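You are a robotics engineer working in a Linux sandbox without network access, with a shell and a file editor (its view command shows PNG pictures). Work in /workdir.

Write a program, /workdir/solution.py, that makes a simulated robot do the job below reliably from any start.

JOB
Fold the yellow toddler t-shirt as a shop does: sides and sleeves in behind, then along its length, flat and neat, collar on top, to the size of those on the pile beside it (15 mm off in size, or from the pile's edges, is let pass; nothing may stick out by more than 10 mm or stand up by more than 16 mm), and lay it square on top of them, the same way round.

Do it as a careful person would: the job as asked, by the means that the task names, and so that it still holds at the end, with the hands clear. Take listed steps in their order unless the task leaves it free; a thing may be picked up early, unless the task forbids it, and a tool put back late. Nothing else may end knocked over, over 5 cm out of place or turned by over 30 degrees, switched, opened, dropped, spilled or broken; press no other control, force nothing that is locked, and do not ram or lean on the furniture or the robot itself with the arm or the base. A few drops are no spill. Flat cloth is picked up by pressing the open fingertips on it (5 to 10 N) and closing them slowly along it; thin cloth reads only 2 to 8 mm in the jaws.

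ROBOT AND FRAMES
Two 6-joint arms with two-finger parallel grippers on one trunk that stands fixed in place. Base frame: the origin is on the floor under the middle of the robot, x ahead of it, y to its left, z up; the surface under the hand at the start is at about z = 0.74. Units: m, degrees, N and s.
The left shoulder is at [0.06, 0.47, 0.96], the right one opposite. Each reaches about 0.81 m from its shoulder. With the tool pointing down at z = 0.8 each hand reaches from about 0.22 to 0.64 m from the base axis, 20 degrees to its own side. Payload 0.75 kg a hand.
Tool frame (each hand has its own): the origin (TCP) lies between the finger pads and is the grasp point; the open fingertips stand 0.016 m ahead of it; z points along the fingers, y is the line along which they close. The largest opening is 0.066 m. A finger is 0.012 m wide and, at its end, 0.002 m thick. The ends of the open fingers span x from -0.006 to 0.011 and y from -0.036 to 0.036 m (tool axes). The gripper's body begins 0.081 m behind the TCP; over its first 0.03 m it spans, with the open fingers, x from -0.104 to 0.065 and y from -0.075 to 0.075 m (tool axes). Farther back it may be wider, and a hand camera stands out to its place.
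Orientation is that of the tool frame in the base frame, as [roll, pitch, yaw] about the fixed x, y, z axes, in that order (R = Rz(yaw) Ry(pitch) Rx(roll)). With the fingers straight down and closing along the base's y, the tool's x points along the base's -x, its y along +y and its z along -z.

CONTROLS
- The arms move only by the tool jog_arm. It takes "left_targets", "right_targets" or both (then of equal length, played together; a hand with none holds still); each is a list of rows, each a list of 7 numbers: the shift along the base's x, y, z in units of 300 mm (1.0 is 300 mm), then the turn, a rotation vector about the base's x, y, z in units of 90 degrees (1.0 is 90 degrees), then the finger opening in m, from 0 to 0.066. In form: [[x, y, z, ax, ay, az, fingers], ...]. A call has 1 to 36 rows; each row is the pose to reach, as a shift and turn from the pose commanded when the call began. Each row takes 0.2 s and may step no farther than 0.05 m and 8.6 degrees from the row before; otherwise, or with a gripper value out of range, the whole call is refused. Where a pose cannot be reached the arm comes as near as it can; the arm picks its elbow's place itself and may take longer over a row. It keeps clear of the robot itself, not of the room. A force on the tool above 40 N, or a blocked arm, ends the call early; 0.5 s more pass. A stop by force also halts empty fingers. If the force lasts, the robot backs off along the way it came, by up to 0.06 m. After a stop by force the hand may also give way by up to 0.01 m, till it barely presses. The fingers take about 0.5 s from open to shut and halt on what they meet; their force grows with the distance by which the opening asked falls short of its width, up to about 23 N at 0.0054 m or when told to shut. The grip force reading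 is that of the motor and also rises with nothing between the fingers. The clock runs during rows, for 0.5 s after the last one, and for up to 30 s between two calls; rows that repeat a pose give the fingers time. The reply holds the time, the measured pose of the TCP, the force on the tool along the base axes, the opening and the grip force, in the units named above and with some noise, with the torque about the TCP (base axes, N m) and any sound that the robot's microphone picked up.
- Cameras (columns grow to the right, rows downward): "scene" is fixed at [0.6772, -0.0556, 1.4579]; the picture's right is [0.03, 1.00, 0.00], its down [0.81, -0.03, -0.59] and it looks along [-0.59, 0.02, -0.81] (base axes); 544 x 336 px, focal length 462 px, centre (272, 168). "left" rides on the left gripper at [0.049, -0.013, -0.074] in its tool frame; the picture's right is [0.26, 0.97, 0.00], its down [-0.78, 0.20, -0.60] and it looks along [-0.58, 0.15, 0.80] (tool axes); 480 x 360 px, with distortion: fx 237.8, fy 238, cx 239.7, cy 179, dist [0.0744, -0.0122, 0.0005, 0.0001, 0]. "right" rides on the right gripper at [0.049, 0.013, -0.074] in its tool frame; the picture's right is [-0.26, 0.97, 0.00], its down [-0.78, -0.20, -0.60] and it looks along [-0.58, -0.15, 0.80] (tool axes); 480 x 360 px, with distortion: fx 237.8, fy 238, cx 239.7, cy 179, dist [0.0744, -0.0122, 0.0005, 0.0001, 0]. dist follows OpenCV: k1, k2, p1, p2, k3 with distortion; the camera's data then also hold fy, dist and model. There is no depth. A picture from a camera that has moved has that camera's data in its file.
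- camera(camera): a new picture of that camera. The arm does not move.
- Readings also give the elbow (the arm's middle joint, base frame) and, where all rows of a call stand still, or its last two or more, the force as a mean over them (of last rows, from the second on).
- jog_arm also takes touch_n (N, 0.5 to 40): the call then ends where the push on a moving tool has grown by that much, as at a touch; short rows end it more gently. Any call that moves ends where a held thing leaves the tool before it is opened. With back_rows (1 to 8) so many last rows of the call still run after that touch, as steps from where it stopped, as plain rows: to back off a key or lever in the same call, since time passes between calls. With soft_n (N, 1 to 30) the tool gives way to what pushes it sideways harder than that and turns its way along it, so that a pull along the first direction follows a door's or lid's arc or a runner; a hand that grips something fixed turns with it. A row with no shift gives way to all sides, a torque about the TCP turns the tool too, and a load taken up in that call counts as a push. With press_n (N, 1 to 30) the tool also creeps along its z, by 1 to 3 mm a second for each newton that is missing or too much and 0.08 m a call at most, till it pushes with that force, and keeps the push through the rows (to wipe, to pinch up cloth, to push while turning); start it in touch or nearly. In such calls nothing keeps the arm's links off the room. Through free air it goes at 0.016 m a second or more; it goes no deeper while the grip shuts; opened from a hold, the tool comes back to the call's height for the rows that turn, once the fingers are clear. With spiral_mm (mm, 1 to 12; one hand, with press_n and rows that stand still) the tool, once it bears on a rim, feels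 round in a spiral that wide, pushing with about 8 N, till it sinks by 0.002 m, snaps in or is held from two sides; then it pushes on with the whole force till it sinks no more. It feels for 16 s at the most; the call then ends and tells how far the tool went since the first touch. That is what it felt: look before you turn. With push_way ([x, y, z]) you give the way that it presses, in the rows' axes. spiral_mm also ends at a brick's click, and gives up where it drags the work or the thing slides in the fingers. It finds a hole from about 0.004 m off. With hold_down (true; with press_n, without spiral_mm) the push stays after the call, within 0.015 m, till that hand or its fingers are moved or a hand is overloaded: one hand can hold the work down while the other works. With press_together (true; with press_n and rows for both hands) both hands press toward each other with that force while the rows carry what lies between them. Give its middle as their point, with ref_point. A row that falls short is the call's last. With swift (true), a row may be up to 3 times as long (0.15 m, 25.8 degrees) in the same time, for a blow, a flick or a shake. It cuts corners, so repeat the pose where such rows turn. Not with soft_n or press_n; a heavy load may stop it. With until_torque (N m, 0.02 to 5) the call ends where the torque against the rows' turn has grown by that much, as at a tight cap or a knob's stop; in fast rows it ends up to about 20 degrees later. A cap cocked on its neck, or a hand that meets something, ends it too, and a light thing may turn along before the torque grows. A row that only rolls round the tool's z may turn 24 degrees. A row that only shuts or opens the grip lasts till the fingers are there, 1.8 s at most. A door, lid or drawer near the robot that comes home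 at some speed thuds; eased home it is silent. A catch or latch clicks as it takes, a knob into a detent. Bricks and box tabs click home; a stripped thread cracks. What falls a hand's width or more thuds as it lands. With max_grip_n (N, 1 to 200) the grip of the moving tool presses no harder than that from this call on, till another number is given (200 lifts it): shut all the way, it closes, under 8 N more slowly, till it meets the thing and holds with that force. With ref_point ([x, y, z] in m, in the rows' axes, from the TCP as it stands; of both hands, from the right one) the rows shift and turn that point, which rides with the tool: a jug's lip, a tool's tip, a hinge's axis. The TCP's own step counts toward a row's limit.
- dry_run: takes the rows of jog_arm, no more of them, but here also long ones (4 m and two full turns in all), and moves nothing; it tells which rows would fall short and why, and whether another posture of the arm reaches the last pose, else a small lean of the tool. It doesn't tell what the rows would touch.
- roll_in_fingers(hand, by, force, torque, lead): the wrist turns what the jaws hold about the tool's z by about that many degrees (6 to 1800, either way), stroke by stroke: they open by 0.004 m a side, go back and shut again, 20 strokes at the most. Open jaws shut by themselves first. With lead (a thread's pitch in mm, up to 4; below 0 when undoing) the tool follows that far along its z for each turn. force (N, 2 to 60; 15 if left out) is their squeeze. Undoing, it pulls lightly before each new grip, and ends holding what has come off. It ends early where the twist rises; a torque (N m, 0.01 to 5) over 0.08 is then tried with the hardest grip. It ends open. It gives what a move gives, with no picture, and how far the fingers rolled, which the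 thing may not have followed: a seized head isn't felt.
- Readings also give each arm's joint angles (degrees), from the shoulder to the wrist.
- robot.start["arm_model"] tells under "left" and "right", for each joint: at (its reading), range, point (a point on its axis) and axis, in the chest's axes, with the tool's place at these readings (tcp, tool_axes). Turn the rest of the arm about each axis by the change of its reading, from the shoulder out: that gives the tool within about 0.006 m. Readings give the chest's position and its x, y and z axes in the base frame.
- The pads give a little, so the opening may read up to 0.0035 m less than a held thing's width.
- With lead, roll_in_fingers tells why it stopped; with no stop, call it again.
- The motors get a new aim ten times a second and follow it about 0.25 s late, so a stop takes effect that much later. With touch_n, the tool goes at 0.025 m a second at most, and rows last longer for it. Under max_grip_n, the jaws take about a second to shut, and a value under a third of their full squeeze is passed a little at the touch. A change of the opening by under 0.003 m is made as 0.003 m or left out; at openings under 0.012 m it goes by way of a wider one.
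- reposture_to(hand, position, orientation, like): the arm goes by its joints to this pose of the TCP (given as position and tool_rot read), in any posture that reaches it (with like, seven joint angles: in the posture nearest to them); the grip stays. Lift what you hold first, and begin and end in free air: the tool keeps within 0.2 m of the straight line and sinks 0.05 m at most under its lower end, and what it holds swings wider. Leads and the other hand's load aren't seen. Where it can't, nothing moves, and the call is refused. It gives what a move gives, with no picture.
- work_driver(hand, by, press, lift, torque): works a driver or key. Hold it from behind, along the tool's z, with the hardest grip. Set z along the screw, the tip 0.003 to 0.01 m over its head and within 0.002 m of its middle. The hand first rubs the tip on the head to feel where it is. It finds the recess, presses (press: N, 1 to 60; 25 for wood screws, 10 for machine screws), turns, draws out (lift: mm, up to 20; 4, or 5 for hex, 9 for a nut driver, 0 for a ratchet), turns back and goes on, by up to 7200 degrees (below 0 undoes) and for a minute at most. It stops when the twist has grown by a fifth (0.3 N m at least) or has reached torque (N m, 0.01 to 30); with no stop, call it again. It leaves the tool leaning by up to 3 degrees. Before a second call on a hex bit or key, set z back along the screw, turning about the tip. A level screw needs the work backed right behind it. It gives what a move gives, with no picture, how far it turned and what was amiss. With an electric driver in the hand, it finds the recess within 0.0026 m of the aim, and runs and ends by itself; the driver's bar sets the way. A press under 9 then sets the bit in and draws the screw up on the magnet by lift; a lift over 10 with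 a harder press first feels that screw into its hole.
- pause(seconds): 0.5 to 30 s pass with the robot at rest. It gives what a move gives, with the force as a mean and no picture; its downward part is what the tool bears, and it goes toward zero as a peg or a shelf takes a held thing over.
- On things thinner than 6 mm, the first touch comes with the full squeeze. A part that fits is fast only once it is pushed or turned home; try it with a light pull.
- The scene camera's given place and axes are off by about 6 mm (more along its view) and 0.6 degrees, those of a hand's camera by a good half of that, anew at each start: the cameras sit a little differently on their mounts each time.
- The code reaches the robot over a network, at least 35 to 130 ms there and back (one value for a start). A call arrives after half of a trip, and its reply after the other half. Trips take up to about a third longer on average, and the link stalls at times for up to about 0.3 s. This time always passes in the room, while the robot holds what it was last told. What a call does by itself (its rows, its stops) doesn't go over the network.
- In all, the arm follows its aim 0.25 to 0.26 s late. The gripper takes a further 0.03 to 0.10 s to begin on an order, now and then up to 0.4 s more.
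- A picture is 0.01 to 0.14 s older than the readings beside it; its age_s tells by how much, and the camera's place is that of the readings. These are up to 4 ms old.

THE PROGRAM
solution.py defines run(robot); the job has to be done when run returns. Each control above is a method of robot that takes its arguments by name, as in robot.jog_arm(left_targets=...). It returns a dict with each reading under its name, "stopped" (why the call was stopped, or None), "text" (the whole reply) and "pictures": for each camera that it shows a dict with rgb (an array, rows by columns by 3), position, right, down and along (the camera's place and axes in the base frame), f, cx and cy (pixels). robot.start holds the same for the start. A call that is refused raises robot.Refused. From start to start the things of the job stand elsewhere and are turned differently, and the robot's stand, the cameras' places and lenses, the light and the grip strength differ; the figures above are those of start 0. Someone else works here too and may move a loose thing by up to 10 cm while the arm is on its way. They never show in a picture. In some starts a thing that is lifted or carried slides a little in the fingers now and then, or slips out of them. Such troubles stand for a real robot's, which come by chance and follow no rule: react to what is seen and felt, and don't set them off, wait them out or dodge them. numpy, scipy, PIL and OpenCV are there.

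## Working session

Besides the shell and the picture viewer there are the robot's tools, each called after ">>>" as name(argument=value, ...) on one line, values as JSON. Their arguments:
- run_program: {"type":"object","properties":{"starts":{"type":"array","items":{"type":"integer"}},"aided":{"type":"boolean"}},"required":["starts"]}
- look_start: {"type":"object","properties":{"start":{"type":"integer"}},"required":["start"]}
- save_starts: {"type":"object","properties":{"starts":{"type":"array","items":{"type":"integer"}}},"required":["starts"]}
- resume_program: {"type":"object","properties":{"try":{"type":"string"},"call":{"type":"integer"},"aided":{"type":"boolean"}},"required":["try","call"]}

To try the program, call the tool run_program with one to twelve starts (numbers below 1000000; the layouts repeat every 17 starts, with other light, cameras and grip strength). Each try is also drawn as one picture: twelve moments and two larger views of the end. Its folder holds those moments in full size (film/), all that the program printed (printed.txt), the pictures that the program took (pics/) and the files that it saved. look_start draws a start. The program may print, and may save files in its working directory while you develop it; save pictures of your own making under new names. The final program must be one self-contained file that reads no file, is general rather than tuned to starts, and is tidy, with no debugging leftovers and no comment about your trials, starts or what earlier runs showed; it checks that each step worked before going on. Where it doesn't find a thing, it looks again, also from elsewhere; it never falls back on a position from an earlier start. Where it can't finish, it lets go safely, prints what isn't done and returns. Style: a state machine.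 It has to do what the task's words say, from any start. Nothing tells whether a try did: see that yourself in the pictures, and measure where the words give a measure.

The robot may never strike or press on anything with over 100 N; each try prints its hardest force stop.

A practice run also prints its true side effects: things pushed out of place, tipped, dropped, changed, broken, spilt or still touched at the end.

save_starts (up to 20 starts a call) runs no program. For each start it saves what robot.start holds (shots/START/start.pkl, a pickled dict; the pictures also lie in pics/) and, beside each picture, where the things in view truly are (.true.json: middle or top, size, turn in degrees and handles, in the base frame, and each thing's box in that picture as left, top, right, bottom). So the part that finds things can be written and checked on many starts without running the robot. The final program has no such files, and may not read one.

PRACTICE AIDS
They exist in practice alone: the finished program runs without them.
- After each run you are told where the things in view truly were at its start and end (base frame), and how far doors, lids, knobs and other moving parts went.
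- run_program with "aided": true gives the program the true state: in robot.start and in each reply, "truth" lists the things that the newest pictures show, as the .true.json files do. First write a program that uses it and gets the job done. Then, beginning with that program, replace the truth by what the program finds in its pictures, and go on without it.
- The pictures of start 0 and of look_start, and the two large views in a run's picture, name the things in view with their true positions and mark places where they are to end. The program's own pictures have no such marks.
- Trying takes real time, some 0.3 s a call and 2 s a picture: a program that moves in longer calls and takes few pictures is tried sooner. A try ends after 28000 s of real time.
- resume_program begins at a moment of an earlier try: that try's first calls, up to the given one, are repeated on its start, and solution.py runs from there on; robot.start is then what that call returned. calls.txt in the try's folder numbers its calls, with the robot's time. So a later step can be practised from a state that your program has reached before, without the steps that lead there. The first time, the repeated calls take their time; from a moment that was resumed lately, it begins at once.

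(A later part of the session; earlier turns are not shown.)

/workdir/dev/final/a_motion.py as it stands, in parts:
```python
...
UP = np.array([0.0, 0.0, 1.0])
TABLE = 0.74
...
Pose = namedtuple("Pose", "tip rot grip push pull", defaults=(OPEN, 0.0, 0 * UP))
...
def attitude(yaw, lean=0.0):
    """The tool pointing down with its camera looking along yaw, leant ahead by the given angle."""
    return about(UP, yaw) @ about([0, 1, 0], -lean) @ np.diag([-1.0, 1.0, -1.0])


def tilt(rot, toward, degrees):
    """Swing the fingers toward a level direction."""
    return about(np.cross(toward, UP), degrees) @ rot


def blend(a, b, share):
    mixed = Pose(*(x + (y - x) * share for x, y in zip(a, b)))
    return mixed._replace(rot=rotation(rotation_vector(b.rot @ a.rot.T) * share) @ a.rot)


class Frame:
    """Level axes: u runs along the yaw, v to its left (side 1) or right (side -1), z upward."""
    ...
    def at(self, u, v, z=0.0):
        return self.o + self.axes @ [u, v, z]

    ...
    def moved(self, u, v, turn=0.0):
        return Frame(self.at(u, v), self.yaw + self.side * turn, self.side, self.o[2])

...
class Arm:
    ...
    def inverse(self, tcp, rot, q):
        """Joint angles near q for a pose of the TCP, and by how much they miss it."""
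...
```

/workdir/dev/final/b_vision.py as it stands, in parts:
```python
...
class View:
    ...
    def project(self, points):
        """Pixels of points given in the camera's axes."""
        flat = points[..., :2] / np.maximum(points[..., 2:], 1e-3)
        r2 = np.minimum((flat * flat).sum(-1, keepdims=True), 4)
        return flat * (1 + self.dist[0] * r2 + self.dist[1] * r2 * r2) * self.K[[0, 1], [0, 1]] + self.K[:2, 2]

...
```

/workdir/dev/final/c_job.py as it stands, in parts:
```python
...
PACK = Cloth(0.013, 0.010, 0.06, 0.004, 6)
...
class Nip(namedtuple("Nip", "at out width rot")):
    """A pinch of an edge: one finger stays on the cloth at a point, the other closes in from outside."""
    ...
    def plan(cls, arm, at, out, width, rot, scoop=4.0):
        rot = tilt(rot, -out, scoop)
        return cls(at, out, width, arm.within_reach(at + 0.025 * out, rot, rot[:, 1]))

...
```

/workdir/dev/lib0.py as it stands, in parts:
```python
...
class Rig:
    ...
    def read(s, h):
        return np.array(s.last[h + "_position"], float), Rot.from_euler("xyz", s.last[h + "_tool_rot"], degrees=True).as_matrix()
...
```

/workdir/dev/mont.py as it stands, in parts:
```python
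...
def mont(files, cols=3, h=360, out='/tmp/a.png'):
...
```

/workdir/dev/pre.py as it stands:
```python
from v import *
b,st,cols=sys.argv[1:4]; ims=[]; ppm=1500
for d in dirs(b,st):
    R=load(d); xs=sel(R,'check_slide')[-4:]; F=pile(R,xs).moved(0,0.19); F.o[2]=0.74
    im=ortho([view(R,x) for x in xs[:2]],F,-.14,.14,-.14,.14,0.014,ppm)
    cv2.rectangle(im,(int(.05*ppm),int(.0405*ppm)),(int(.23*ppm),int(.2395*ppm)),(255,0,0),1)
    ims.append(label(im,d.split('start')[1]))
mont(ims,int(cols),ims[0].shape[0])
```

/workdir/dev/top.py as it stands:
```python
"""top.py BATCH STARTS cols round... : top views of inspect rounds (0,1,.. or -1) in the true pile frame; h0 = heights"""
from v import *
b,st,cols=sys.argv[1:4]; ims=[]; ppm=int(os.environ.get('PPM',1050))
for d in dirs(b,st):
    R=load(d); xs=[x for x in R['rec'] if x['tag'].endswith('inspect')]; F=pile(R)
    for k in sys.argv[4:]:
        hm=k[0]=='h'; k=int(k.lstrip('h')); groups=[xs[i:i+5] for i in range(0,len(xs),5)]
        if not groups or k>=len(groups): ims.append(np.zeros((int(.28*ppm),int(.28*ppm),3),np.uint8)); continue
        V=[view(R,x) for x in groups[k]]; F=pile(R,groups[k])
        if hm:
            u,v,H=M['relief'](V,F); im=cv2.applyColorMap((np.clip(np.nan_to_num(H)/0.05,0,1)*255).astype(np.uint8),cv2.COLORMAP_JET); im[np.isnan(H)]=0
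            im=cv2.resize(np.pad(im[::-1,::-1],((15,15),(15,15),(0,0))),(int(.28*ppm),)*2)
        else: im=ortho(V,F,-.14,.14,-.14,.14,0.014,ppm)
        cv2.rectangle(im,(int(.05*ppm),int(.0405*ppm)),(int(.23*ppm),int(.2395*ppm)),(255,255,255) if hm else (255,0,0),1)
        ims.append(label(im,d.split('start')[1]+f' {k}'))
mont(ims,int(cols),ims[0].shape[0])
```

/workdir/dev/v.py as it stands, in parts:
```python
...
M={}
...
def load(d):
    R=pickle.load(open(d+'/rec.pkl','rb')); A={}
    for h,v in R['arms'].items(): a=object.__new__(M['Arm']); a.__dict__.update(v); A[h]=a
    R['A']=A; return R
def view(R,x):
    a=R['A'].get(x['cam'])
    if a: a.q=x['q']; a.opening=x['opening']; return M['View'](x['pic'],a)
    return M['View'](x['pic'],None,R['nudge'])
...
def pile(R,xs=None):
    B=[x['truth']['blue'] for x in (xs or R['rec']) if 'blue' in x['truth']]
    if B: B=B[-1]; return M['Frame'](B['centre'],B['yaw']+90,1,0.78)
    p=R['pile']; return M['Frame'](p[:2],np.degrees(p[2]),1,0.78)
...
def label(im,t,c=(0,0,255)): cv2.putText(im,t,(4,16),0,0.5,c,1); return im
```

```bash
cd /workdir/runs; for d in 019_* 020_*; do n=${d##*start}; echo "$d L$((n%17)) $(grep -o 'held lean [0-9.]* end [-0-9]*' $d/log.txt | tr '\n' ' ') $(grep -o 'LIFTED.*' $d/log.txt | grep -o ' u .*' | tr '\n' ' ')"; done; sed -n '/== take_pack/,/RESULT held/p' 020_start2080/log.txt | cut -c1-230 | tail -32; cat /workdir/dev/mock2.py | head -120
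```

```text
019_start1836 L0 held lean 45.0 end -64   u 2 scoop 8 
019_start1859 L6 held lean 45.0 end -61   u 2 scoop 4 
019_start1878 L8 held lean 31.499999999999996 end -67   u 2 scoop 8 
019_start1898 L11 held lean 45.0 end -76   u 2 scoop 8 
019_start1918 L14 held lean 45.0 end -59   u 2 scoop 8 
019_start1928 L7 held lean 45.0 end -63   u 2 scoop 8 
019_start1942 L4 held lean 45.0 end -62   u 2 scoop 8 
019_start1960 L5 held lean 45.0 end -62   u 2 scoop 8 
019_start1982 L10 held lean 45.0 end -64   u 2 scoop 8 
019_start2002 L13 held lean 45.0 end -63   u 2 scoop 8 
019_start2022 L16 held lean 45.0 end -61   u 2 scoop 8 
019_start2026 L3 held lean 45.0 end -73   u 2 scoop 8 
020_start2048 L8 held lean 45.0 end -60   u 2 scoop 8 
020_start2068 L11 held lean 45.0 end -60   u 2 scoop 8 
020_start2080 L6 held lean 0.0 end -72   u -10 scoop 4 
020_start2105 L14 held lean 45.0 end -58   u 2 scoop 8 
020_start2113 L5 held lean 45.0 end -61   u 2 scoop 8 
020_start2126 L1 held lean 45.0 end -60   u 2 scoop 8 
020_start2144 L2 held lean 45.0 end -61   u 2 scoop 8 
020_start2167 L8 held lean 45.0 end -63   u 2 scoop 8 
020_start2185 L9 held lean 45.0 end -61   u 2 scoop 8 
020_start2205 L12 held lean 45.0 end -58   u 2 scoop 8  u 2 scoop 8  u 2 scoop 8 
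020_start2221 L11 held lean 45.0 end -59   u 2 scoop 8  u 2 scoop 8 
020_start2242 L15 held lean 45.0 end -60   u 2 scoop 8 
== take_pack
   IK miss right 0.0173 [ 47.  70.  37. -46.  63.  77.]
   IK miss right 0.0028 [ 45.  70.  36. -37.  62.  72.]
    DRY every row is in reach
[108 take_pack.aim.hover] t=147.3 
    r tip=[0.584, -0.099, 0.7958] err=[-3.3, -2.2, -9.1] rerr=[-0.5, 0.8, -0.1] F=[-4.6, -4.9, 1.0] o=0.0529 g=0.1 q=[44, 64, 38, -32, 68, 66]
    HOVER inside 1.00 outside 0.00
[110 take_pack.pinch] t=149.5 
    r tip=[0.5897, -0.095, 0.7531] err=[2.5, 1.8, 4.2] rerr=[0.6, -0.9, 0.1] F=[3.2, 2.2, 2.3] o=0.0529 g=0.1 q=[44, 68, 38, -34, 63, 70]
[111 take_pack.pinch] t=152.6 
    r tip=[0.5861, -0.1137, 0.7523] err=[5.5, 8.7, 5.1] rerr=[0.9, -1.3, 0.4] F=[3.8, 4.8, 3.0] o=0.0064 g=6.7 q=[43, 63, 49, -36, 57, 72]
    PINCH [('right', 0.0064, [-6, -9, -5], 0.0069)]
[112 take_pack] t=155.0 
    r tip=[0.563, -0.1996, 0.8454] err=[5.3, -0.5, -4.6] rerr=[0.6, -0.5, -0.3] F=[2.9, 3.3, -1.2] o=0.0062 g=6.7 q=[37, 37, 81, -36, 48, 72]
    LIFTED 0.0062 0.0067 left 0.00 u -10 scoop 4
== turn_over
    DRY right hand would fall short: row 4, 5 (row 4: the arm can't take that pose from this posture; short by 0.024 m and 7.0 degrees; another posture of the arm reaches the last pose)
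    DRY every row is in reach
[116 turn_over] t=157.6 
    r tip=[0.5278, -0.3067, 0.9051] err=[2.3, 0.7, 0.1] rerr=[0.3, -0.2, -0.2] F=[3.2, 2.5, -1.2] o=0.0062 g=6.6 q=[29, 17, 101, -34, 44, 65]
[117 turn_over] t=160.4 
    r tip=[0.4966, -0.3935, 0.809] err=[-2.0, 2.0, -1.0] rerr=[0.1, -0.2, -0.1] F=[0.3, 0.7, 0.8] o=0.0063 g=7.2 q=[18, 19, 122, -56, 22, 83]
    RESULT held lean 0.0 end -72 o 0.0063 0.0069
"""Ideal robot with a scripted, textured scene: python3 mock2.py START [faults...]"""
import sys, os, pickle, json, glob, math
import numpy as np, cv2
n = int(sys.argv[1]); faults = list(sys.argv[2:]); os.makedirs(f'/tmp/mock/start{n}', exist_ok=True); os.chdir(f'/tmp/mock/start{n}')
if os.path.exists('log.txt'): os.remove('log.txt')
S = {}; exec(open('/workdir/solution.py').read(), S)
M = {}; exec(open('/workdir/dev/lib1.py').read() + open('/workdir/dev/see2.py').read(), M); M['LOG'] = lambda x: None
Rot, rotv, Frame = M['Rot'], M['rotv'], S['Frame']
TEX = {k: cv2.imread(f'/workdir/dev/tex_{k}.png')[..., ::-1].astype(np.float32) for k in ('blue', 'yellow')}
noise = cv2.GaussianBlur(np.random.default_rng(0).normal(size=(294, 294)).astype(np.float32), (0, 0), 1.2)[..., None]
def fault(name):
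    if name in faults: faults.remove(name); print('FAULT', name); return True
def stack():
    f, out, job = sys._getframe(), [], None
    while f:
        out.append(f.f_code.co_name)
        if isinstance(f.f_locals.get('self'), S['Job']): job = f.f_locals['self']
        f = f.f_back
    return out, job
class Robot:
    class Refused(Exception): pass
    def __init__(s):
        d = pickle.load(open(f'/workdir/shots/{n % 17}/start.pkl', 'rb')); T = {}
        for f in glob.glob(f'/workdir/shots/{n % 17}/pics/*.true.json'):
            for t in json.load(open(f))['things']: T[t['name']] = t
        s.start = d; s.now = {k: v for k, v in d.items() if k != 'pictures'}
        s.arms = {h: M['Arm'](h, d) for h in ('left', 'right')}; s.t = 0; s.T = T
        s.cmd = {h: (a.read_p, a.read_R) for h, a in s.arms.items()}; s.q = {h: a.q for h, a in s.arms.items()}; s.cam = {}
        for h, a in s.arms.items():
            p = d['pictures'][h]; s.cam[h] = (a.read_R.T @ (p['position'] - a.read_p), a.read_R.T @ np.array([p['right'], p['down'], p['along']]).T)
        F = M['true_frame'](T['yellow toddler t-shirt']); s.F = Frame(F.o, F.yaw); s.folds = [(), ()]; s.pack = None; s.laid = s.lifted = False
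        B = PILES[n % 17]; s.P = Frame(B[:2], B[2])
        for c in d['pictures']: d['pictures'][c] = s.camera(c)['pictures'][c]
    def jog_arm(s, left_targets=None, right_targets=None, **kw):
        names, job = stack(); stop = None
        for h, rows in (('left', left_targets), ('right', right_targets)):
            if rows is None: continue
            assert 1 <= len(rows) <= 36; p0, R0 = s.cmd[h]; a = s.arms[h]; k = len(rows)
            for r in rows:
                p, R = p0 + 0.3 * np.array(r[:3]), rotv(np.array(r[3:6]) * math.pi / 2) @ R0
                assert np.linalg.norm(p - s.cmd[h][0]) <= 0.05 and np.linalg.norm(M['logm'](R @ s.cmd[h][1].T)) <= math.radians(8.6) and 0 <= r[6] <= 0.066
                s.cmd[h] = p, R; s.q[h], e = a.ik(p, R, s.q[h]); s.bad = getattr(s, 'bad', 0) + (e > 0.003)
                if e > 0.003 and s.bad < 4: print('unreachable', h, p.round(3), np.degrees(s.q[h]).round(), names[2:5])
            q = s.q[h] + a.SAG * a.fk(s.q[h])[3]; p, R = a.fk(q)[:2]; o = max(rows[-1][6], 0.006 if 'take_pack' in names or 'turn_over' in names else 0.002)
            if 'take_pack' in names and 'pinch' in names and 'go' not in names and fault('half'): o = 0.003
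            if 'pinch' in names and 'go' not in names and fault('empty'): o = 0.0
            if 'swing' in names and fault('slip'): o = 0.0; stop = 'left'; s.slipped = True
            if 'fold_length' in names and len(rows) > 9 and rows[-1][6] == 0 and 'pinch' not in names and fault('pull'): o = 0.0; s.slipped = True
            s.now.update({h + '_position': p.tolist(), h + '_tool_rot': Rot.from_matrix(R).as_euler('xyz', degrees=True).tolist(), h + '_opening': o, h + '_joint angles': np.insert(np.degrees(q), 2, 0).tolist()})
        if 'stage' in names and 'hover' not in names: s.F = Frame([0.282, 0], 0)
        if 'take_side' in names and fault('moved'): s.F = s.F.moved(0.05, 0.08, 10)
        if 'let_go' in names and rows_open(left_targets, right_targets):
            if getattr(s, 'slipped', 0): s.slipped = False
            elif 'fold_sleeve' in names and not fault('spring'): s.folds[left_targets is None] = (0.088, 0.09)
            elif 'fold_length' in names: s.pack = s.F.moved(0.21, 0)
            elif 'turn_over' in names: s.laid = not fault('lost')
            s.lifted = False
        if 'slide' in names and 'hover' not in names:
            if fault('pile'): s.P = s.P.moved(-0.03, -0.06, 5)
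            s.pack = s.P.moved(0.003, 0.193)
        if 'take_pack' in names and 'pinch' not in names and 'unpinch' not in names and 'aim' not in names and 'let_go' not in names: s.lifted = not fault('thin')
        s.t += 0.2 * k + 0.6
        return dict(s.now, clock=round(s.t, 1), stopped=stop, text='', pictures={})
    def dry_run(s, **kw): return dict(text='every row is in reach')
    def camera(s, camera):
        p = dict(s.start['pictures'][camera])
        if camera != 'scene':
            t, R = np.array(s.now[camera + '_position']), Rot.from_euler('xyz', s.now[camera + '_tool_rot'], degrees=True).as_matrix()
            c, Q = t + R @ s.cam[camera][0], R @ s.cam[camera][1]
            p.update(position=c, right=Q[:, 0], down=Q[:, 1], along=Q[:, 2])
        v = M['View'](p); im = np.full_like(p['rgb'], 220)
        dense = lambda P: np.concatenate([np.linspace(a, b, 10) for a, b in zip(P, np.roll(P, -1, 0))])
        def mask(F, poly, z):
            m = np.zeros(im.shape[:2], np.uint8); cv2.fillPoly(m, [(v.pixels(dense(np.array([F.at(u, w, z) for u, w in poly]))) * 8).astype(np.int32)], 1, shift=3); return m > 0
        def paint(name, poly, z):
            m = mask(s.P, poly, z)
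            if not m.any(): return
            uv = s.P.local(v.hit(v.rays(np.argwhere(m)[:, ::-1]), 0.74 + z)); ij = np.clip((0.14 - uv) * 1050, 0, 292)
            import scipy.ndimage as ndi
            tex = TEX[name] * (1 + 0.12 * noise)
            if name == 'blue': tex = np.array([70, 110, 160]) * (1 + 0.2 * noise)
            im[m] = np.clip(np.stack([ndi.map_coordinates(tex[..., k], ij.T, order=1) for k in range(3)], -1), 0, 255)
        if s.pack is None: im[mask(s.F, S['joined'](*(S['half_outline'](*f) for f in s.folds)), 0.003)] = (220, 175, 70)
        elif not s.laid and not s.lifted: im[mask(s.pack, S['pack_outline'](0.198, 0.176), 0.013)] = (220, 175, 70)
        paint('blue', S['pile_outline'](0.188, 0.169), 0.036)
        if s.laid: paint('yellow', S['pack_outline'](0.198, 0.18), 0.056)
        p['rgb'] = im
        return dict(pictures={camera: p})
def rows_open(l, r): rows = l or r; return len(rows) <= 3
PILES = {}
for d in glob.glob('/workdir/runs/01[2-6]_start*/log.txt'):
    import re
    m = re.findall(r'blue \[([-\d.]+), ([-\d.]+), [\d.]+\] ([-\d.]+)', open(d).read())
    if m: PILES[int(d.split('start')[1].split('/')[0]) % 17] = (float(m[0][0]), float(m[0][1]), float(m[0][2]) + 90)
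for k in range(17): PILES.setdefault(k, (0.42, -0.42, 5))
if 'piles' in faults: print(PILES)
r = Robot(); S['run'](r); print('done, sim time', round(r.t, 1), 'unused', faults)
```

```bash
cd /workdir/dev; cat > reach6.py <<'E'
from v import *
import copy, math
globals().update({k:M[k] for k in 'Frame Nip attitude tilt about UP Pose blend PACK TABLE'.split()})
R=load('/workdir/runs/020_start2080'); arm=R['A']['right']
PILES=[(.438,-.461,-4),(.45,-.418,17),(.399,-.503,-19),(.5,-.384,20),(.375,-.401,11),(.434,-.456,-6),(.516,-.366,-17),(.337,-.364,17),(.298,-.39,-28),(.484,-.399,-10),(.456,-.434,-22),(.48,-.498,-28),(.379,-.396,-27),(.473,-.401,13),(.518,-.357,-1),(.518,-.366,19),(.413,-.443,-10)]
print(np.degrees(arm.limits).round().T)
for L in (6,14,9,10,11,8,15):
  x,y,yaw=PILES[L]; pile=Frame((x,y),yaw,1,.78)
  for u,scoop,dv in ((.002,8,0),(.002,4,0),(-.01,4,0.008)):
    pack=pile.moved(.001,.187+dv); pack=Frame(pack.o,pack.yaw)
    nip=Nip.plan(arm,pack.at(u,.09-.035),pack.V,.053,attitude(pack.yaw),scoop)
    up=tilt(attitude(pack.yaw),-pack.V,scoop)
    out=np.degrees(np.linalg.norm(M['rotation_vector'](nip.rot@up.T)))
    line=f'L{L} u{u} sc{scoop} out {out:.0f}: '
    for s in (0,.3,.6):
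      def carry(v,z,lean,k):
        rot=blend(Pose(0*UP,nip.rot),Pose(0*UP,up),s*k).rot
        return Pose(pile.at(u,v,z),tilt(rot,pile.V,lean+scoop),0.)
      end=-.065; RES=.028; lean=45
      way=[(.16,.07,0,0),(0.10,0.10,0,.5),(RES+.027,.125,0,1),(RES-.028,.11,lean/3,1),(end+RES+.014,.07,.7*lean,1),(end+RES,.03,lean,1),(end-.05,.03,lean,1)]
      q=np.radians([37,37,81,-36,48,72]); Q=[]; miss=0
      for a,b in zip(way,way[1:]):
        for t in np.linspace(0,1,6)[1:]:
          p=blend(carry(*a),carry(*b),t); q,m=arm.inverse(p.tip-.016*p.rot[:,2],p.rot,q); Q.append(q); miss=max(miss,m)
      Q=np.degrees(Q); line+=f' | s{s} q5min {Q[:,4].min():.0f} q4 {Q[-1,3]:.0f} dq {abs(np.diff(Q,axis=0)).max():.0f} miss {miss*1000:.0f}'
    print(line)
E
python3 reach6.py
```

```text
[[-175. -104.    2. -175. -105. -175.]
 [ 175.   70.  178.  175.  126.  175.]]
L6 u0.002 sc8 out 41:  | s0 q5min 6 q4 -175 dq 53 miss 198 | s0.3 q5min 13 q4 100 dq 24 miss 0 | s0.6 q5min 31 q4 75 dq 10 miss 0
L6 u0.002 sc4 out 33:  | s0 q5min 6 q4 112 dq 45 miss 0 | s0.3 q5min 21 q4 88 dq 15 miss 0 | s0.6 q5min 35 q4 70 dq 9 miss 0
L6 u-0.01 sc4 out 34:  | s0 q5min 4 q4 116 dq 62 miss 0 | s0.3 q5min 19 q4 91 dq 17 miss 0 | s0.6 q5min 34 q4 71 dq 10 miss 0
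L14 u0.002 sc8 out 11:  | s0 q5min 49 q4 53 dq 6 miss 0 | s0.3 q5min 54 q4 50 dq 5 miss 0 | s0.6 q5min 59 q4 47 dq 5 miss 0
L14 u0.002 sc4 out 7:  | s0 q5min 54 q4 50 dq 5 miss 0 | s0.3 q5min 57 q4 48 dq 5 miss 0 | s0.6 q5min 60 q4 46 dq 5 miss 0
L14 u-0.01 sc4 out 6:  | s0 q5min 55 q4 49 dq 5 miss 0 | s0.3 q5min 58 q4 48 dq 5 miss 0 | s0.6 q5min 60 q4 46 dq 5 miss 0
L9 u0.002 sc8 out 4:  | s0 q5min 53 q4 50 dq 6 miss 0 | s0.3 q5min 55 q4 49 dq 6 miss 0 | s0.6 q5min 56 q4 48 dq 5 miss 0
L9 u0.002 sc4 out 0:  | s0 q5min 58 q4 46 dq 5 miss 0 | s0.3 q5min 58 q4 46 dq 5 miss 0 | s0.6 q5min 58 q4 46 dq 5 miss 0
L9 u-0.01 sc4 out 0:  | s0 q5min 57 q4 47 dq 5 miss 0 | s0.3 q5min 57 q4 47 dq 5 miss 0 | s0.6 q5min 57 q4 47 dq 5 miss 0
L10 u0.002 sc8 out 3:  | s0 q5min 48 q4 54 dq 7 miss 0 | s0.3 q5min 49 q4 53 dq 7 miss 0 | s0.6 q5min 50 q4 52 dq 7 miss 0
L10 u0.002 sc4 out 0:  | s0 q5min 52 q4 51 dq 6 miss 0 | s0.3 q5min 52 q4 51 dq 6 miss 0 | s0.6 q5min 52 q4 51 dq 6 miss 0
L10 u-0.01 sc4 out 0:  | s0 q5min 51 q4 51 dq 7 miss 0 | s0.3 q5min 51 q4 51 dq 7 miss 0 | s0.6 q5min 51 q4 51 dq 7 miss 0
L11 u0.002 sc8 out 7:  | s0 q5min 45 q4 57 dq 7 miss 0 | s0.3 q5min 48 q4 54 dq 7 miss 0 | s0.6 q5min 51 q4 52 dq 6 miss 0
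L11 u0.002 sc4 out 2:  | s0 q5min 52 q4 52 dq 6 miss 0 | s0.3 q5min 53 q4 51 dq 6 miss 0 | s0.6 q5min 54 q4 50 dq 6 miss 0
L11 u-0.01 sc4 out 2:  | s0 q5min 51 q4 51 dq 6 miss 0 | s0.3 q5min 52 q4 51 dq 6 miss 0 | s0.6 q5min 53 q4 50 dq 6 miss 0
L8 u0.002 sc8 out 0:  | s0 q5min 42 q4 51 dq 11 miss 0 | s0.3 q5min 42 q4 51 dq 11 miss 0 | s0.6 q5min 42 q4 51 dq 11 miss 0
L8 u0.002 sc4 out 0:  | s0 q5min 42 q4 51 dq 11 miss 0 | s0.3 q5min 42 q4 51 dq 11 miss 0 | s0.6 q5min 42 q4 51 dq 11 miss 0
L8 u-0.01 sc4 out 0:  | s0 q5min 41 q4 50 dq 12 miss 0 | s0.3 q5min 41 q4 50 dq 12 miss 0 | s0.6 q5min 41 q4 50 dq 12 miss 0
L15 u0.002 sc8 out 0:  | s0 q5min 67 q4 36 dq 4 miss 0 | s0.3 q5min 67 q4 36 dq 4 miss 0 | s0.6 q5min 67 q4 36 dq 4 miss 0
L15 u0.002 sc4 out 0:  | s0 q5min 67 q4 36 dq 4 miss 0 | s0.3 q5min 67 q4 36 dq 4 miss 0 | s0.6 q5min 67 q4 36 dq 4 miss 0
L15 u-0.01 sc4 out 0:  | s0 q5min 66 q4 36 dq 4 miss 0 | s0.3 q5min 66 q4 36 dq 4 miss 0 | s0.6 q5min 66 q4 36 dq 4 miss 0
```

```bash
cd /workdir/runs; grep -o "LIFTED.*" 019_*/log.txt 020_*/log.txt | cut -c1-80; ls /workdir/dev/*.py | tr '\n' ' '; cd /workdir/dev; cat show.py; python3 - <<'E'
import sys; sys.path.insert(0,'/workdir/dev')
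from v import *
ims=[]
for s in (2205,2221,2144,2048):
    R=load(f'/workdir/runs/020_start{s}')
    x=[x for x in R['rec'] if x['cam']=='scene' and 'take_pack' in x['tag']][0]
    ims.append(label(np.ascontiguousarray(x['pic']['rgb'][60:,:330,::-1]),str(s)))
mont(ims,4,330)
E
```

```text
019_start1836/log.txt:LIFTED 0.0068 left 0.00 table 0.12 u 2 scoop 8
019_start1859/log.txt:LIFTED 0.0048 left 0.00 table 0.36 u 2 scoop 4
019_start1878/log.txt:LIFTED 0.0041 left 0.00 table 1.00 u 2 scoop 8
019_start1898/log.txt:LIFTED 0.0037 left 0.47 table 0.30 u 2 scoop 8
019_start1918/log.txt:LIFTED 0.0059 left 0.00 table 1.00 u 2 scoop 8
019_start1928/log.txt:LIFTED 0.0067 left 0.00 table 1.00 u 2 scoop 8
019_start1942/log.txt:LIFTED 0.0043 left 0.00 table 1.00 u 2 scoop 8
019_start1960/log.txt:LIFTED 0.0062 left 0.00 table 0.00 u 2 scoop 8
019_start1982/log.txt:LIFTED 0.0062 left 0.08 table 0.89 u 2 scoop 8
019_start2002/log.txt:LIFTED 0.0065 left 0.00 table 1.00 u 2 scoop 8
019_start2022/log.txt:LIFTED 0.0052 left 0.00 table 0.53 u 2 scoop 8
019_start2026/log.txt:LIFTED 0.007 left 0.00 table 0.16 u 2 scoop 8
020_start2048/log.txt:LIFTED 0.0066 0.0074 left 0.00 u 2 scoop 8
020_start2068/log.txt:LIFTED 0.0069 0.0080 left 0.00 u 2 scoop 8
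020_start2080/log.txt:LIFTED 0.0062 0.0067 left 0.00 u -10 scoop 4
020_start2105/log.txt:LIFTED 0.0068 0.0076 left 0.00 u 2 scoop 8
020_start2113/log.txt:LIFTED 0.0069 0.0077 left 0.00 u 2 scoop 8
020_start2126/log.txt:LIFTED 0.0066 0.0073 left 0.00 u 2 scoop 8
020_start2144/log.txt:LIFTED 0.0067 0.0073 left 0.19 u 2 scoop 8
020_start2167/log.txt:LIFTED 0.0067 0.0079 left 0.00 u 2 scoop 8
020_start2185/log.txt:LIFTED 0.0033 0.0060 left 0.00 u 2 scoop 8
020_start2205/log.txt:LIFTED 0.0062 0.0064 left 0.59 u 2 scoop 8
020_start2205/log.txt:LIFTED 0.0065 0.0080 left 0.51 u 2 scoop 8
020_start2205/log.txt:LIFTED 0.0071 0.0080 left 0.51 u 2 scoop 8
020_start2221/log.txt:LIFTED 0.0054 0.0079 left 0.39 u 2 scoop 8
020_start2221/log.txt:LIFTED 0.0067 0.0076 left 0.43 u 2 scoop 8
020_start2242/log.txt:LIFTED 0.0074 0.0083 left 0.00 u 2 scoop 8
/workdir/dev/bump.py /workdir/dev/bump2.py /workdir/dev/collar2.py /workdir/dev/comp.py /workdir/dev/crop.py /workdir/dev/e1.py /workdir/dev/e10.py /workdir/dev/e11.py /workdir/dev/e12.py /workdir/dev/e2.py /workdir/dev/e3.py /workdir/dev/e4.py /workdir/dev/e5.py /workdir/dev/e6.py /workdir/dev/e7.py /workdir/dev/e8.py /workdir/dev/e9.py /workdir/dev/edge18.py /workdir/dev/edges.py /workdir/dev/exp1.py /workdir/dev/exp2.py /workdir/dev/exp3.py /workdir/dev/exp4.py /workdir/dev/exp5.py /workdir/dev/exp6.py /workdir/dev/film.py /workdir/dev/fitcam.py /workdir/dev/fitoff.py /workdir/dev/fitservo.py /workdir/dev/fitservo2.py /workdir/dev/held.py /workdir/dev/hmap.py /workdir/dev/lib0.py /workdir/dev/lib1.py /workdir/dev/lib2.py /workdir/dev/mock.py /workdir/dev/mock2.py /workdir/dev/mont.py /workdir/dev/nipe.py /workdir/dev/nipv.py /workdir/dev/ortho.py /workdir/dev/pilemove.py /workdir/dev/pre.py /workdir/dev/reach6.py /workdir/dev/repile.py /workdir/dev/res.py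 /workdir/dev/res2.py /workdir/dev/see1.py /workdir/dev/see2.py /workdir/dev/see3.py /workdir/dev/show.py /workdir/dev/stand.py /workdir/dev/t1.py /workdir/dev/t10.py /workdir/dev/t11.py /workdir/dev/t12.py /workdir/dev/t13.py /workdir/dev/t14.py /workdir/dev/t15.py /workdir/dev/t16.py /workdir/dev/t17.py /workdir/dev/t2.py /workdir/dev/t3.py /workdir/dev/t4.py /workdir/dev/t5.py /workdir/dev/t6.py /workdir/dev/t7.py /workdir/dev/t8.py /workdir/dev/t9.py /workdir/dev/tests18.py /workdir/dev/thin.py /workdir/dev/top.py /workdir/dev/util.py /workdir/dev/v.py /workdir/dev/zoom.py """show.py BATCH STARTS cols height tag:cam[:k] ..."""
from v import *
b,st,cols,h=sys.argv[1:5]; ims=[]
for d in dirs(b,st):
    R=load(d)
    if len(sys.argv)==5: print(d,[(x['tag'],x['cam'][0]) for x in R['rec']]); continue
    for spec in sys.argv[5:]:
        t,c,*k=spec.split(':')
        try: i=sel(R,t,c)[int(k[0]) if k else 0]['pic']['rgb'][...,::-1]
        except IndexError: i=np.zeros((360,480,3),np.uint8)
        ims.append(label(cv2.resize(i[::-1,::-1] if c!='s' else i,(480,360)).copy(),d.split('start')[1]+' '+spec))
if ims: mont(ims,int(cols),int(h))
```

View /tmp/a.png

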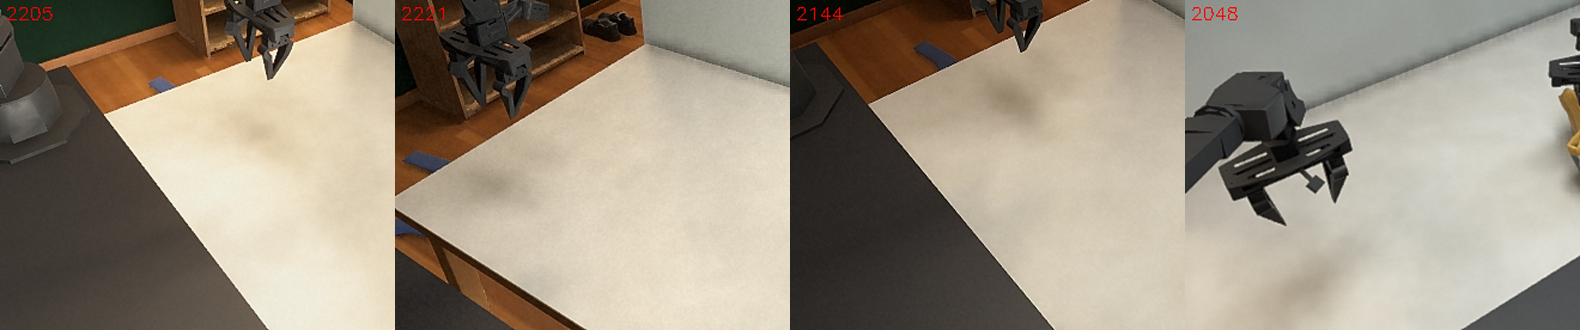

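```bash
cd /workdir/dev; python3 - <<'E'
import sys; sys.path.insert(0,'/workdir/dev')
from v import *
ims=[]
for s in ('020_start2205','020_start2221','020_start2144','020_start2048','019_start1898','019_start1878'):
    R=load(f'/workdir/runs/{s}')
    x=[x for x in R['rec'] if x['cam']=='scene' and 'take_pack' in x['tag']][0]
    v=view(R,x); F=pile(R).moved(0,.19); im=np.ascontiguousarray(x['pic']['rgb'][...,::-1])
    P=np.array([F.at(a,b,-.037) for a,b in ((-.05,.06),(.05,.06),(.05,.076),(-.05,.076))])
    cv2.polylines(im,[v.project((P-v.c)@v.rot).astype(np.int32)],True,(0,0,255))
    ims.append(label(im,s[-4:]+str(v.c.round(2))))
mont(ims,3,336)
E
```

```text
(no output)
```

View /tmp/a.png

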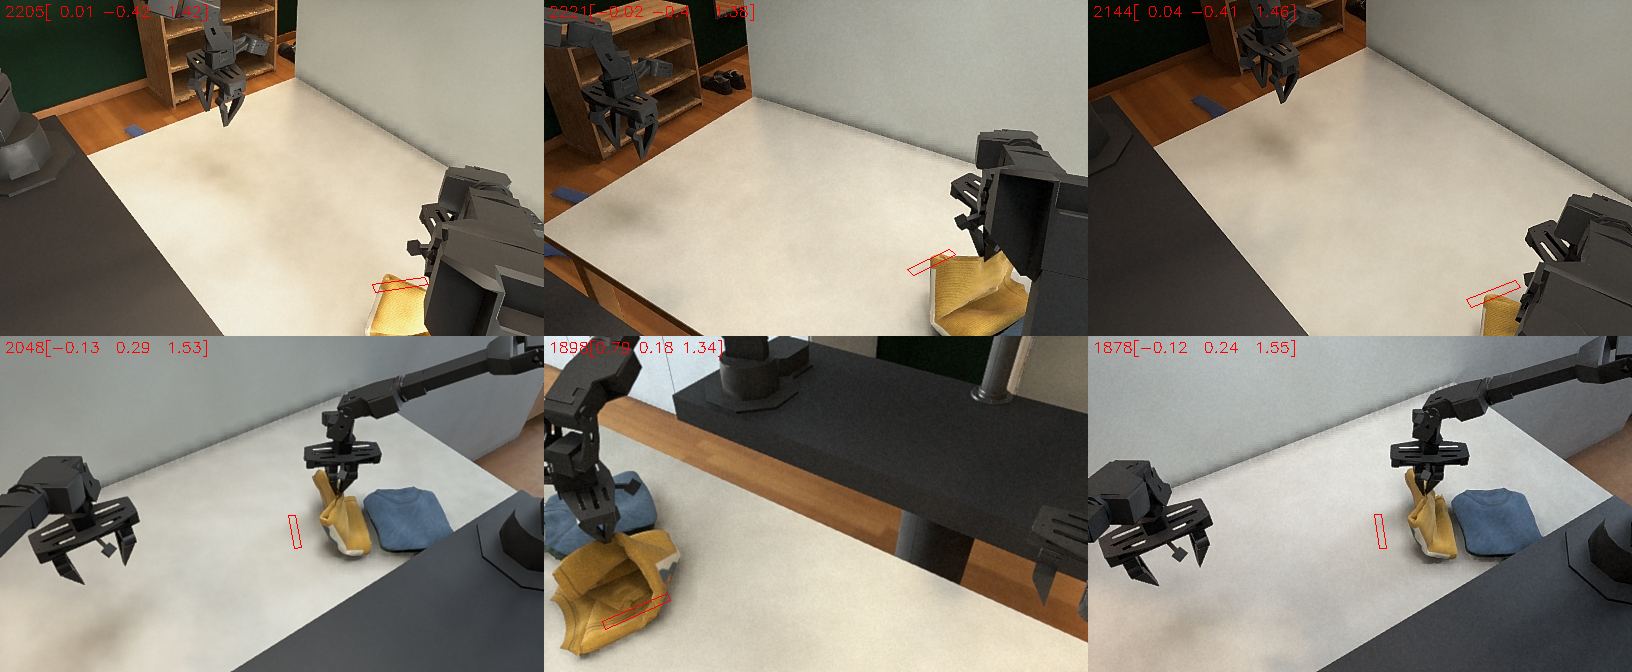

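```bash
cd /workdir/dev; PPM=1450 python3 top.py 020 all 4 -1; for d in /workdir/runs/020_*; do echo -n "${d##*start} "; grep "RESULT seen" $d/log.txt | sed -E 's/.*neck \[([-0-9]+), ([-0-9]+)\].*sides \[\[([0-9]+), ([0-9]+)\], \[([0-9]+), ([0-9]+)\]\].*/\2 \4 \6/' | awk '{printf "(%d|w%d) ", $1-($2-$3)/2, $2+$3}'; echo; done
```

```text
2048 (5|w171) (-1|w171) (-3|w171) (-4|w174) 
2068 (14|w176) (5|w172) (11|w172) (9|w173) (11|w176) 
2080 (3|w184) (1|w186) (1|w185) (2|w186) 
2105 (9|w170) (5|w166) (10|w170) (9|w171) 
2113 (11|w189) (5|w187) (5|w187) (6|w188) (6|w188) (6|w189) (6|w188) (7|w189) (5|w189) 
2126 (13|w171) (0|w173) (7|w174) (6|w175) 
2144 (13|w178) (2|w177) (6|w178) (10|w178) (6|w179) 
2167 (4|w176) (4|w178) (2|w179) (4|w178) (4|w177) (2|w178) (2|w177) (0|w177) 
2185 (1|w186) (0|w190) (-3|w187) (-4|w189) (-4|w191) (-5|w191) (-7|w191) 
2205 (2|w187) (-1|w191) (-16|w193) (-5|w193) (-3|w191) (-6|w191) (-1|w188) (-4|w190) (0|w185) (-2|w187) 
2221 (6|w179) (-4|w177) (-5|w180) 
2242 (16|w174) (10|w172) (17|w179) (13|w181) 
```

View /tmp/a.png

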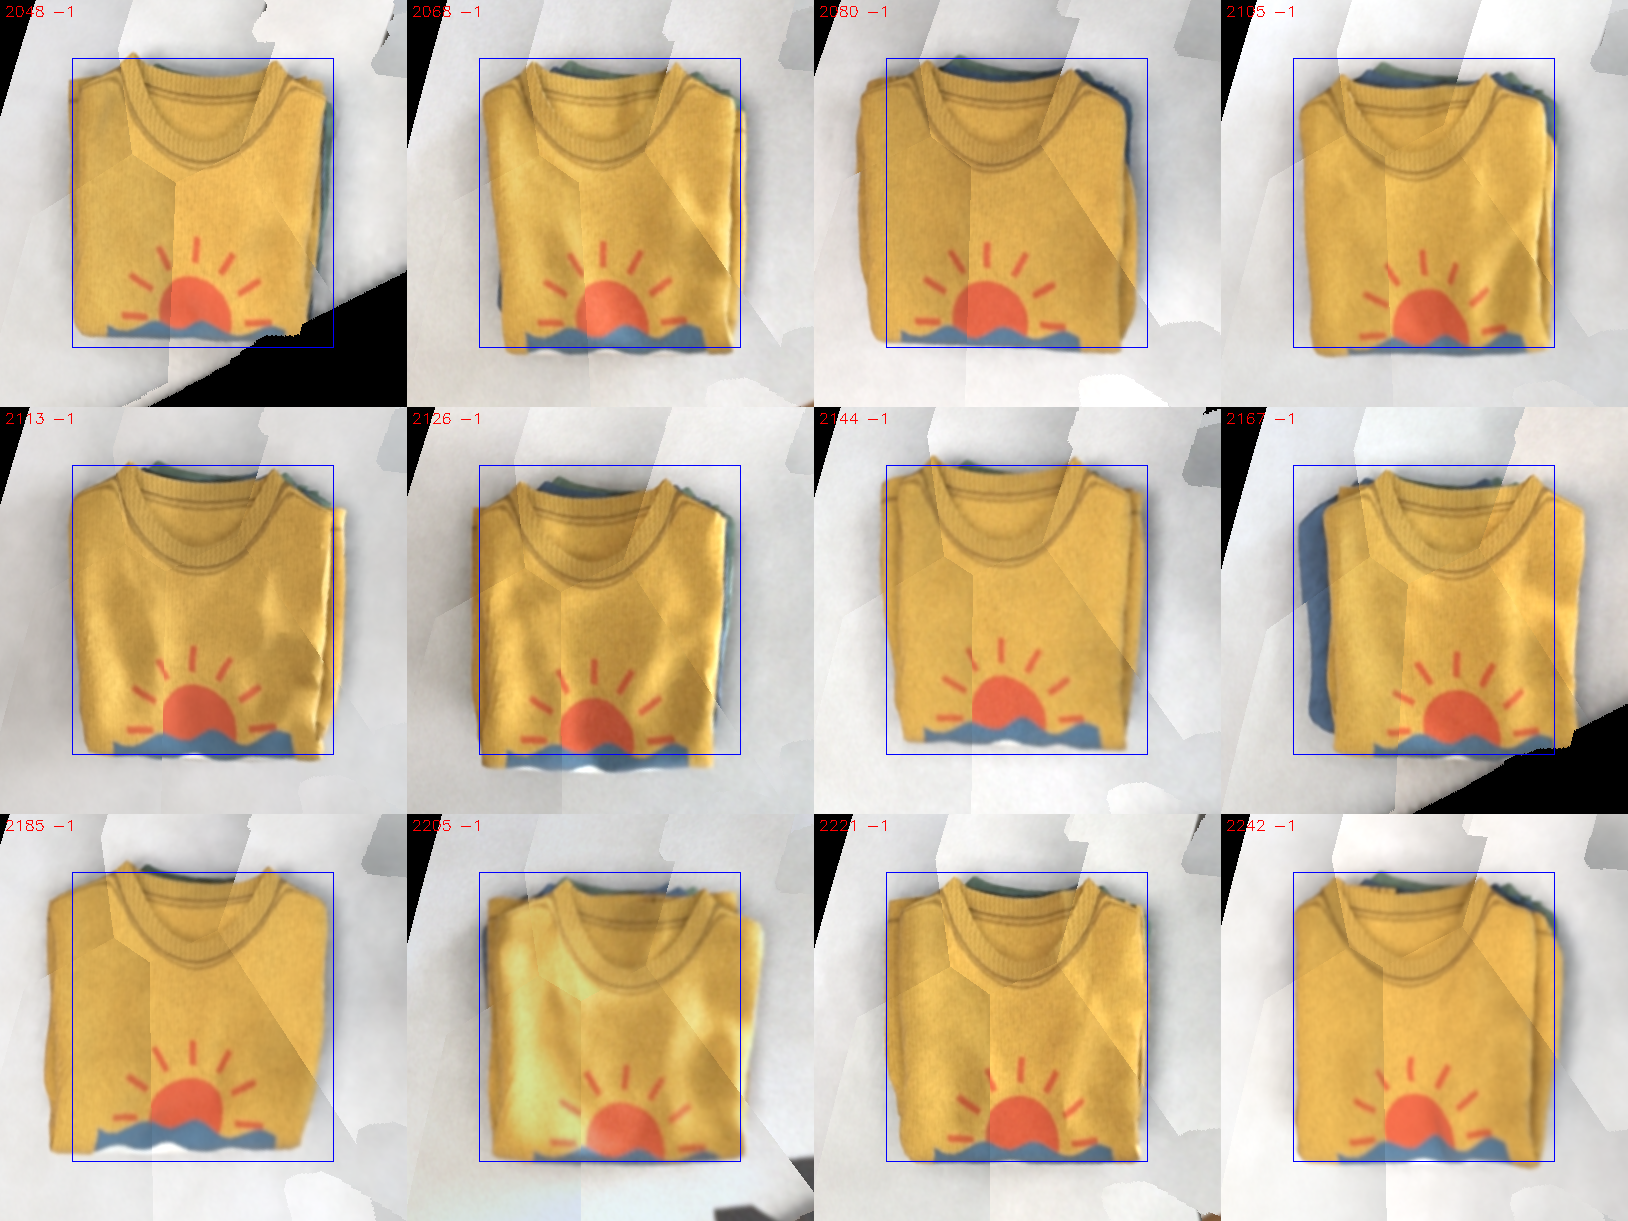

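```bash
cd /workdir/dev; cat > sizes.py <<'E'
import glob,re,sys,numpy as np
rows=[]
for b in sys.argv[1:]:
  for d in sorted(glob.glob(f'/workdir/runs/{b}_*'),key=lambda d:int(d.split('start')[1])):
    t=open(d+'/log.txt').read(); n=int(d.split('start')[1])
    if '== turn_over' not in t: print(n,'no turn'); continue
    f=eval(re.findall(r'FIT strip folds (\[.*?\])',t)[-1]); pk=eval(re.findall(r'PACK .*? size (\[.*?\])',t)[-1])
    tb=re.findall(r'SLID .*?box (\[\[.*?\]\])',t)
    sz=lambda B:(lambda B:sorted([round(np.linalg.norm(B[1]-B[0])),round(np.linalg.norm(B[2]-B[1]))],reverse=True))(np.array(eval(B))[:,:2])
    T=re.findall(r'TRUE top (\d+) .*?box (\[\[.*?\]\]) neck (\[.*?\])',t)
    S=re.findall(r'RESULT seen neck (\[.*?\]).*?sides (\[\[.*?\]\]) fold (\[.*?\]) shift (\[.*?\])',t)
    s=np.array(eval(S[-1][1])); 
    print(b,n,'L%-2d'%(n%17),'hem',f[0]+f[2],'top',f[1]+f[3],'pack',pk,'true',sz(tb[-1][0:]) if tb else '', '-> end',sz(T[-1][1]) if T else '','seen w',s.sum(0),'shift',[eval(x[3]) for x in S[:2]],'top',T[-1][0] if T else '')
E
python3 sizes.py 019 020
```

```text
019 1836 L0  hem 156 top 165 pack [199, 170] true [173, 160] -> end [177, 159] seen w [173 180] shift [[7, 1], [-9, 0]] top 35
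019 1859 L6  hem 160 top 164 pack [198, 172] true [180, 161] -> end [179, 161] seen w [166 173] shift [[7, 7], [3, 3]] top 30
019 1878 L8  hem 154 top 168 pack [197, 164] true [176, 161] -> end [168, 158] seen w [164 169] shift [[7, 2], [3, -1]] top 30
019 1898 L11 hem 161 top 172 pack [200, 174] true [176, 168] -> end [178, 105] seen w [201 232] shift [[27, 16], [25, 16]] top 31
019 1918 L14 hem 153 top 168 pack [200, 167] true [173, 162] -> end [172, 158] seen w [168 174] shift [[11, 9], [6, 4]] top 31
019 1928 L7  hem 154 top 170 pack [206, 168] true [173, 167] -> end [167, 165] seen w [168 179] shift [[12, 3], [7, 1]] top 33
019 1942 L4  hem 159 top 171 pack [202, 170] true [181, 169] -> end [176, 167] seen w [182 184] shift [[4, 13], [-2, 5]] top 30
019 1960 L5  hem 160 top 173 pack [204, 172] true [177, 171] -> end [175, 160] seen w [185 190] shift [[18, 13], [17, 7]] top 29
019 1982 L10 hem 155 top 167 pack [197, 173] true [178, 162] -> end [184, 158] seen w [170 178] shift [[19, 2], [16, -3]] top 33
019 2002 L13 hem 160 top 171 pack [202, 170] true [183, 161] -> end [178, 157] seen w [175 183] shift [[-7, 1], [-9, -4]] top 32
019 2022 L16 hem 160 top 165 pack [200, 175] true [177, 169] -> end [168, 163] seen w [179 188] shift [[9, 22], [4, 22]] top 34
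019 2026 L3  hem 155 top 169 pack [204, 168] true [185, 157] -> end [177, 156] seen w [167 176] shift [[14, -8], [11, -9]] top 34
020 2048 L8  hem 150 top 169 pack [197, 171] true [176, 158] -> end [179, 154] seen w [164 174] shift [[10, 12], [12, 3]] top 32
020 2068 L11 hem 163 top 163 pack [205, 169] true [183, 164] -> end [172, 156] seen w [166 176] shift [[6, -5], [-1, -11]] top 32
020 2080 L6  hem 172 top 163 pack [196, 180] true [177, 171] -> end [170, 167] seen w [189 186] shift [[0, -1], [-4, -2]] top 28
020 2105 L14 hem 160 top 165 pack [200, 166] true [173, 170] -> end [169, 163] seen w [167 171] shift [[5, -2], [5, -8]] top 30
020 2113 L5  hem 154 top 169 pack [203, 173] true [178, 161] -> end [163, 161] seen w [179 189] shift [[4, 2], [0, -3]] top 33
020 2126 L1  hem 161 top 159 pack [201, 170] true [180, 163] -> end [177, 160] seen w [169 175] shift [[9, 3], [-11, 5]] top 30
020 2144 L2  hem 170 top 156 pack [201, 171] true [188, 163] -> end [175, 152] seen w [164 179] shift [[7, -4], [2, -7]] top 29
020 2167 L8  hem 158 top 173 pack [196, 176] true [171, 171] -> end [169, 168] seen w [170 177] shift [[8, 6], [-1, 0]] top 27
020 2185 L9  hem 160 top 175 pack [200, 172] true [179, 158] -> end [170, 168] seen w [190 191] shift [[3, 22], [-4, 15]] top 31
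020 2205 L12 hem 149 top 169 pack [196, 174] true [176, 173] -> end [181, 171] seen w [178 187] shift [[6, 2], [4, -1]] top 30
020 2221 L11 hem 164 top 168 pack [197, 171] true [173, 162] -> end [173, 158] seen w [171 180] shift [[7, 1], [0, 1]] top 30
020 2242 L15 hem 165 top 164 pack [197, 169] true [181, 171] -> end [172, 164] seen w [175 181] shift [[-4, -15], [-7, -16]] top 32
```

```bash
cd /workdir/dev; python3 - <<'E'
import sys; sys.path.insert(0,'/workdir/dev')
from v import *
R=load('/workdir/runs/020_start2242')
T=R['rec'][-1]['truth']
for k,v in T.items(): print(k,v)
E
ls /workdir/runs/020_start2242; cat /workdir/runs/020_start2242/printed.txt | tail -20
```

```text
yellow {'name': 'yellow toddler t-shirt', 'centre': [0.502, -0.369, 0.791], 'corners': [[0.559, -0.26, 0.789], [0.397, -0.318, 0.796], [0.452, -0.472, 0.799], [0.61, -0.418, 0.793]], 'top_z': 0.812, 'own_corners': [[0.59, -0.308, 0.79], [0.597, -0.379, 0.789], [0.507, -0.309, 0.794], [0.522, -0.407, 0.79]], 'lies_open': 0.28, 'neck': [0.593, -0.329, 0.789]}
blue {'name': 'folded blue t-shirt', 'centre': [0.518, -0.366, 0.77], 'size': [0.18, 0.199, 0.02], 'yaw': -71.0, 'tilt': 0, 'foot_top_z': [0.76, 0.781]}
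green {'name': 'folded green t-shirt', 'centre': [0.525, -0.366, 0.75], 'size': [0.18, 0.199, 0.02], 'yaw': -74.0, 'tilt': 0, 'foot_top_z': [0.737, 0.762]}
calls.txt
film
film.png
log.txt
pics
printed.txt
rec.pkl
solution.py
The shirt lies folded on the pile.
```

```bash
cd /workdir/dev; for d in /workdir/runs/020_*; do echo -n "${d##*start} $(grep -o 'strip folds \[[^]]*\]' $d/log.txt | tail -1) "; grep "RESULT seen" $d/log.txt | tail -1| sed -E 's/.*neck \[([-0-9]+), ([-0-9]+)\].*sides \[\[([0-9]+), ([0-9]+)\], \[([0-9]+), ([0-9]+)\]\].*/\2 \4 \6/' | awk '{printf "lag %d left %d right %d", $1-($2-$3)/2, $2-$1, $3+$1}'; echo; done; python3 pre.py 020 all 6
```

```text
2048 strip folds [64, 76, 86, 93, 8] lag -4 left 91 right 83
2068 strip folds [73, 75, 90, 88, 14] lag 11 left 77 right 99
2080 strip folds [88, 72, 84, 91, 11] lag 2 left 91 right 95
2105 strip folds [63, 80, 97, 85, 11] lag 9 left 76 right 95
2113 strip folds [71, 82, 83, 87, 8] lag 5 left 89 right 100
2126 strip folds [72, 76, 89, 83, 11] lag 6 left 81 right 94
2144 strip folds [83, 76, 87, 80, 13] lag 6 left 83 right 96
2167 strip folds [68, 77, 90, 96, 12] lag 0 left 88 right 89
2185 strip folds [79, 82, 81, 93, 8] lag -7 left 103 right 88
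2205 strip folds [65, 75, 84, 94, 8] lag -2 left 96 right 91
2221 strip folds [76, 80, 88, 88, 9] lag -5 left 95 right 85
2242 strip folds [67, 79, 98, 85, 9] lag 13 left 77 right 104
```

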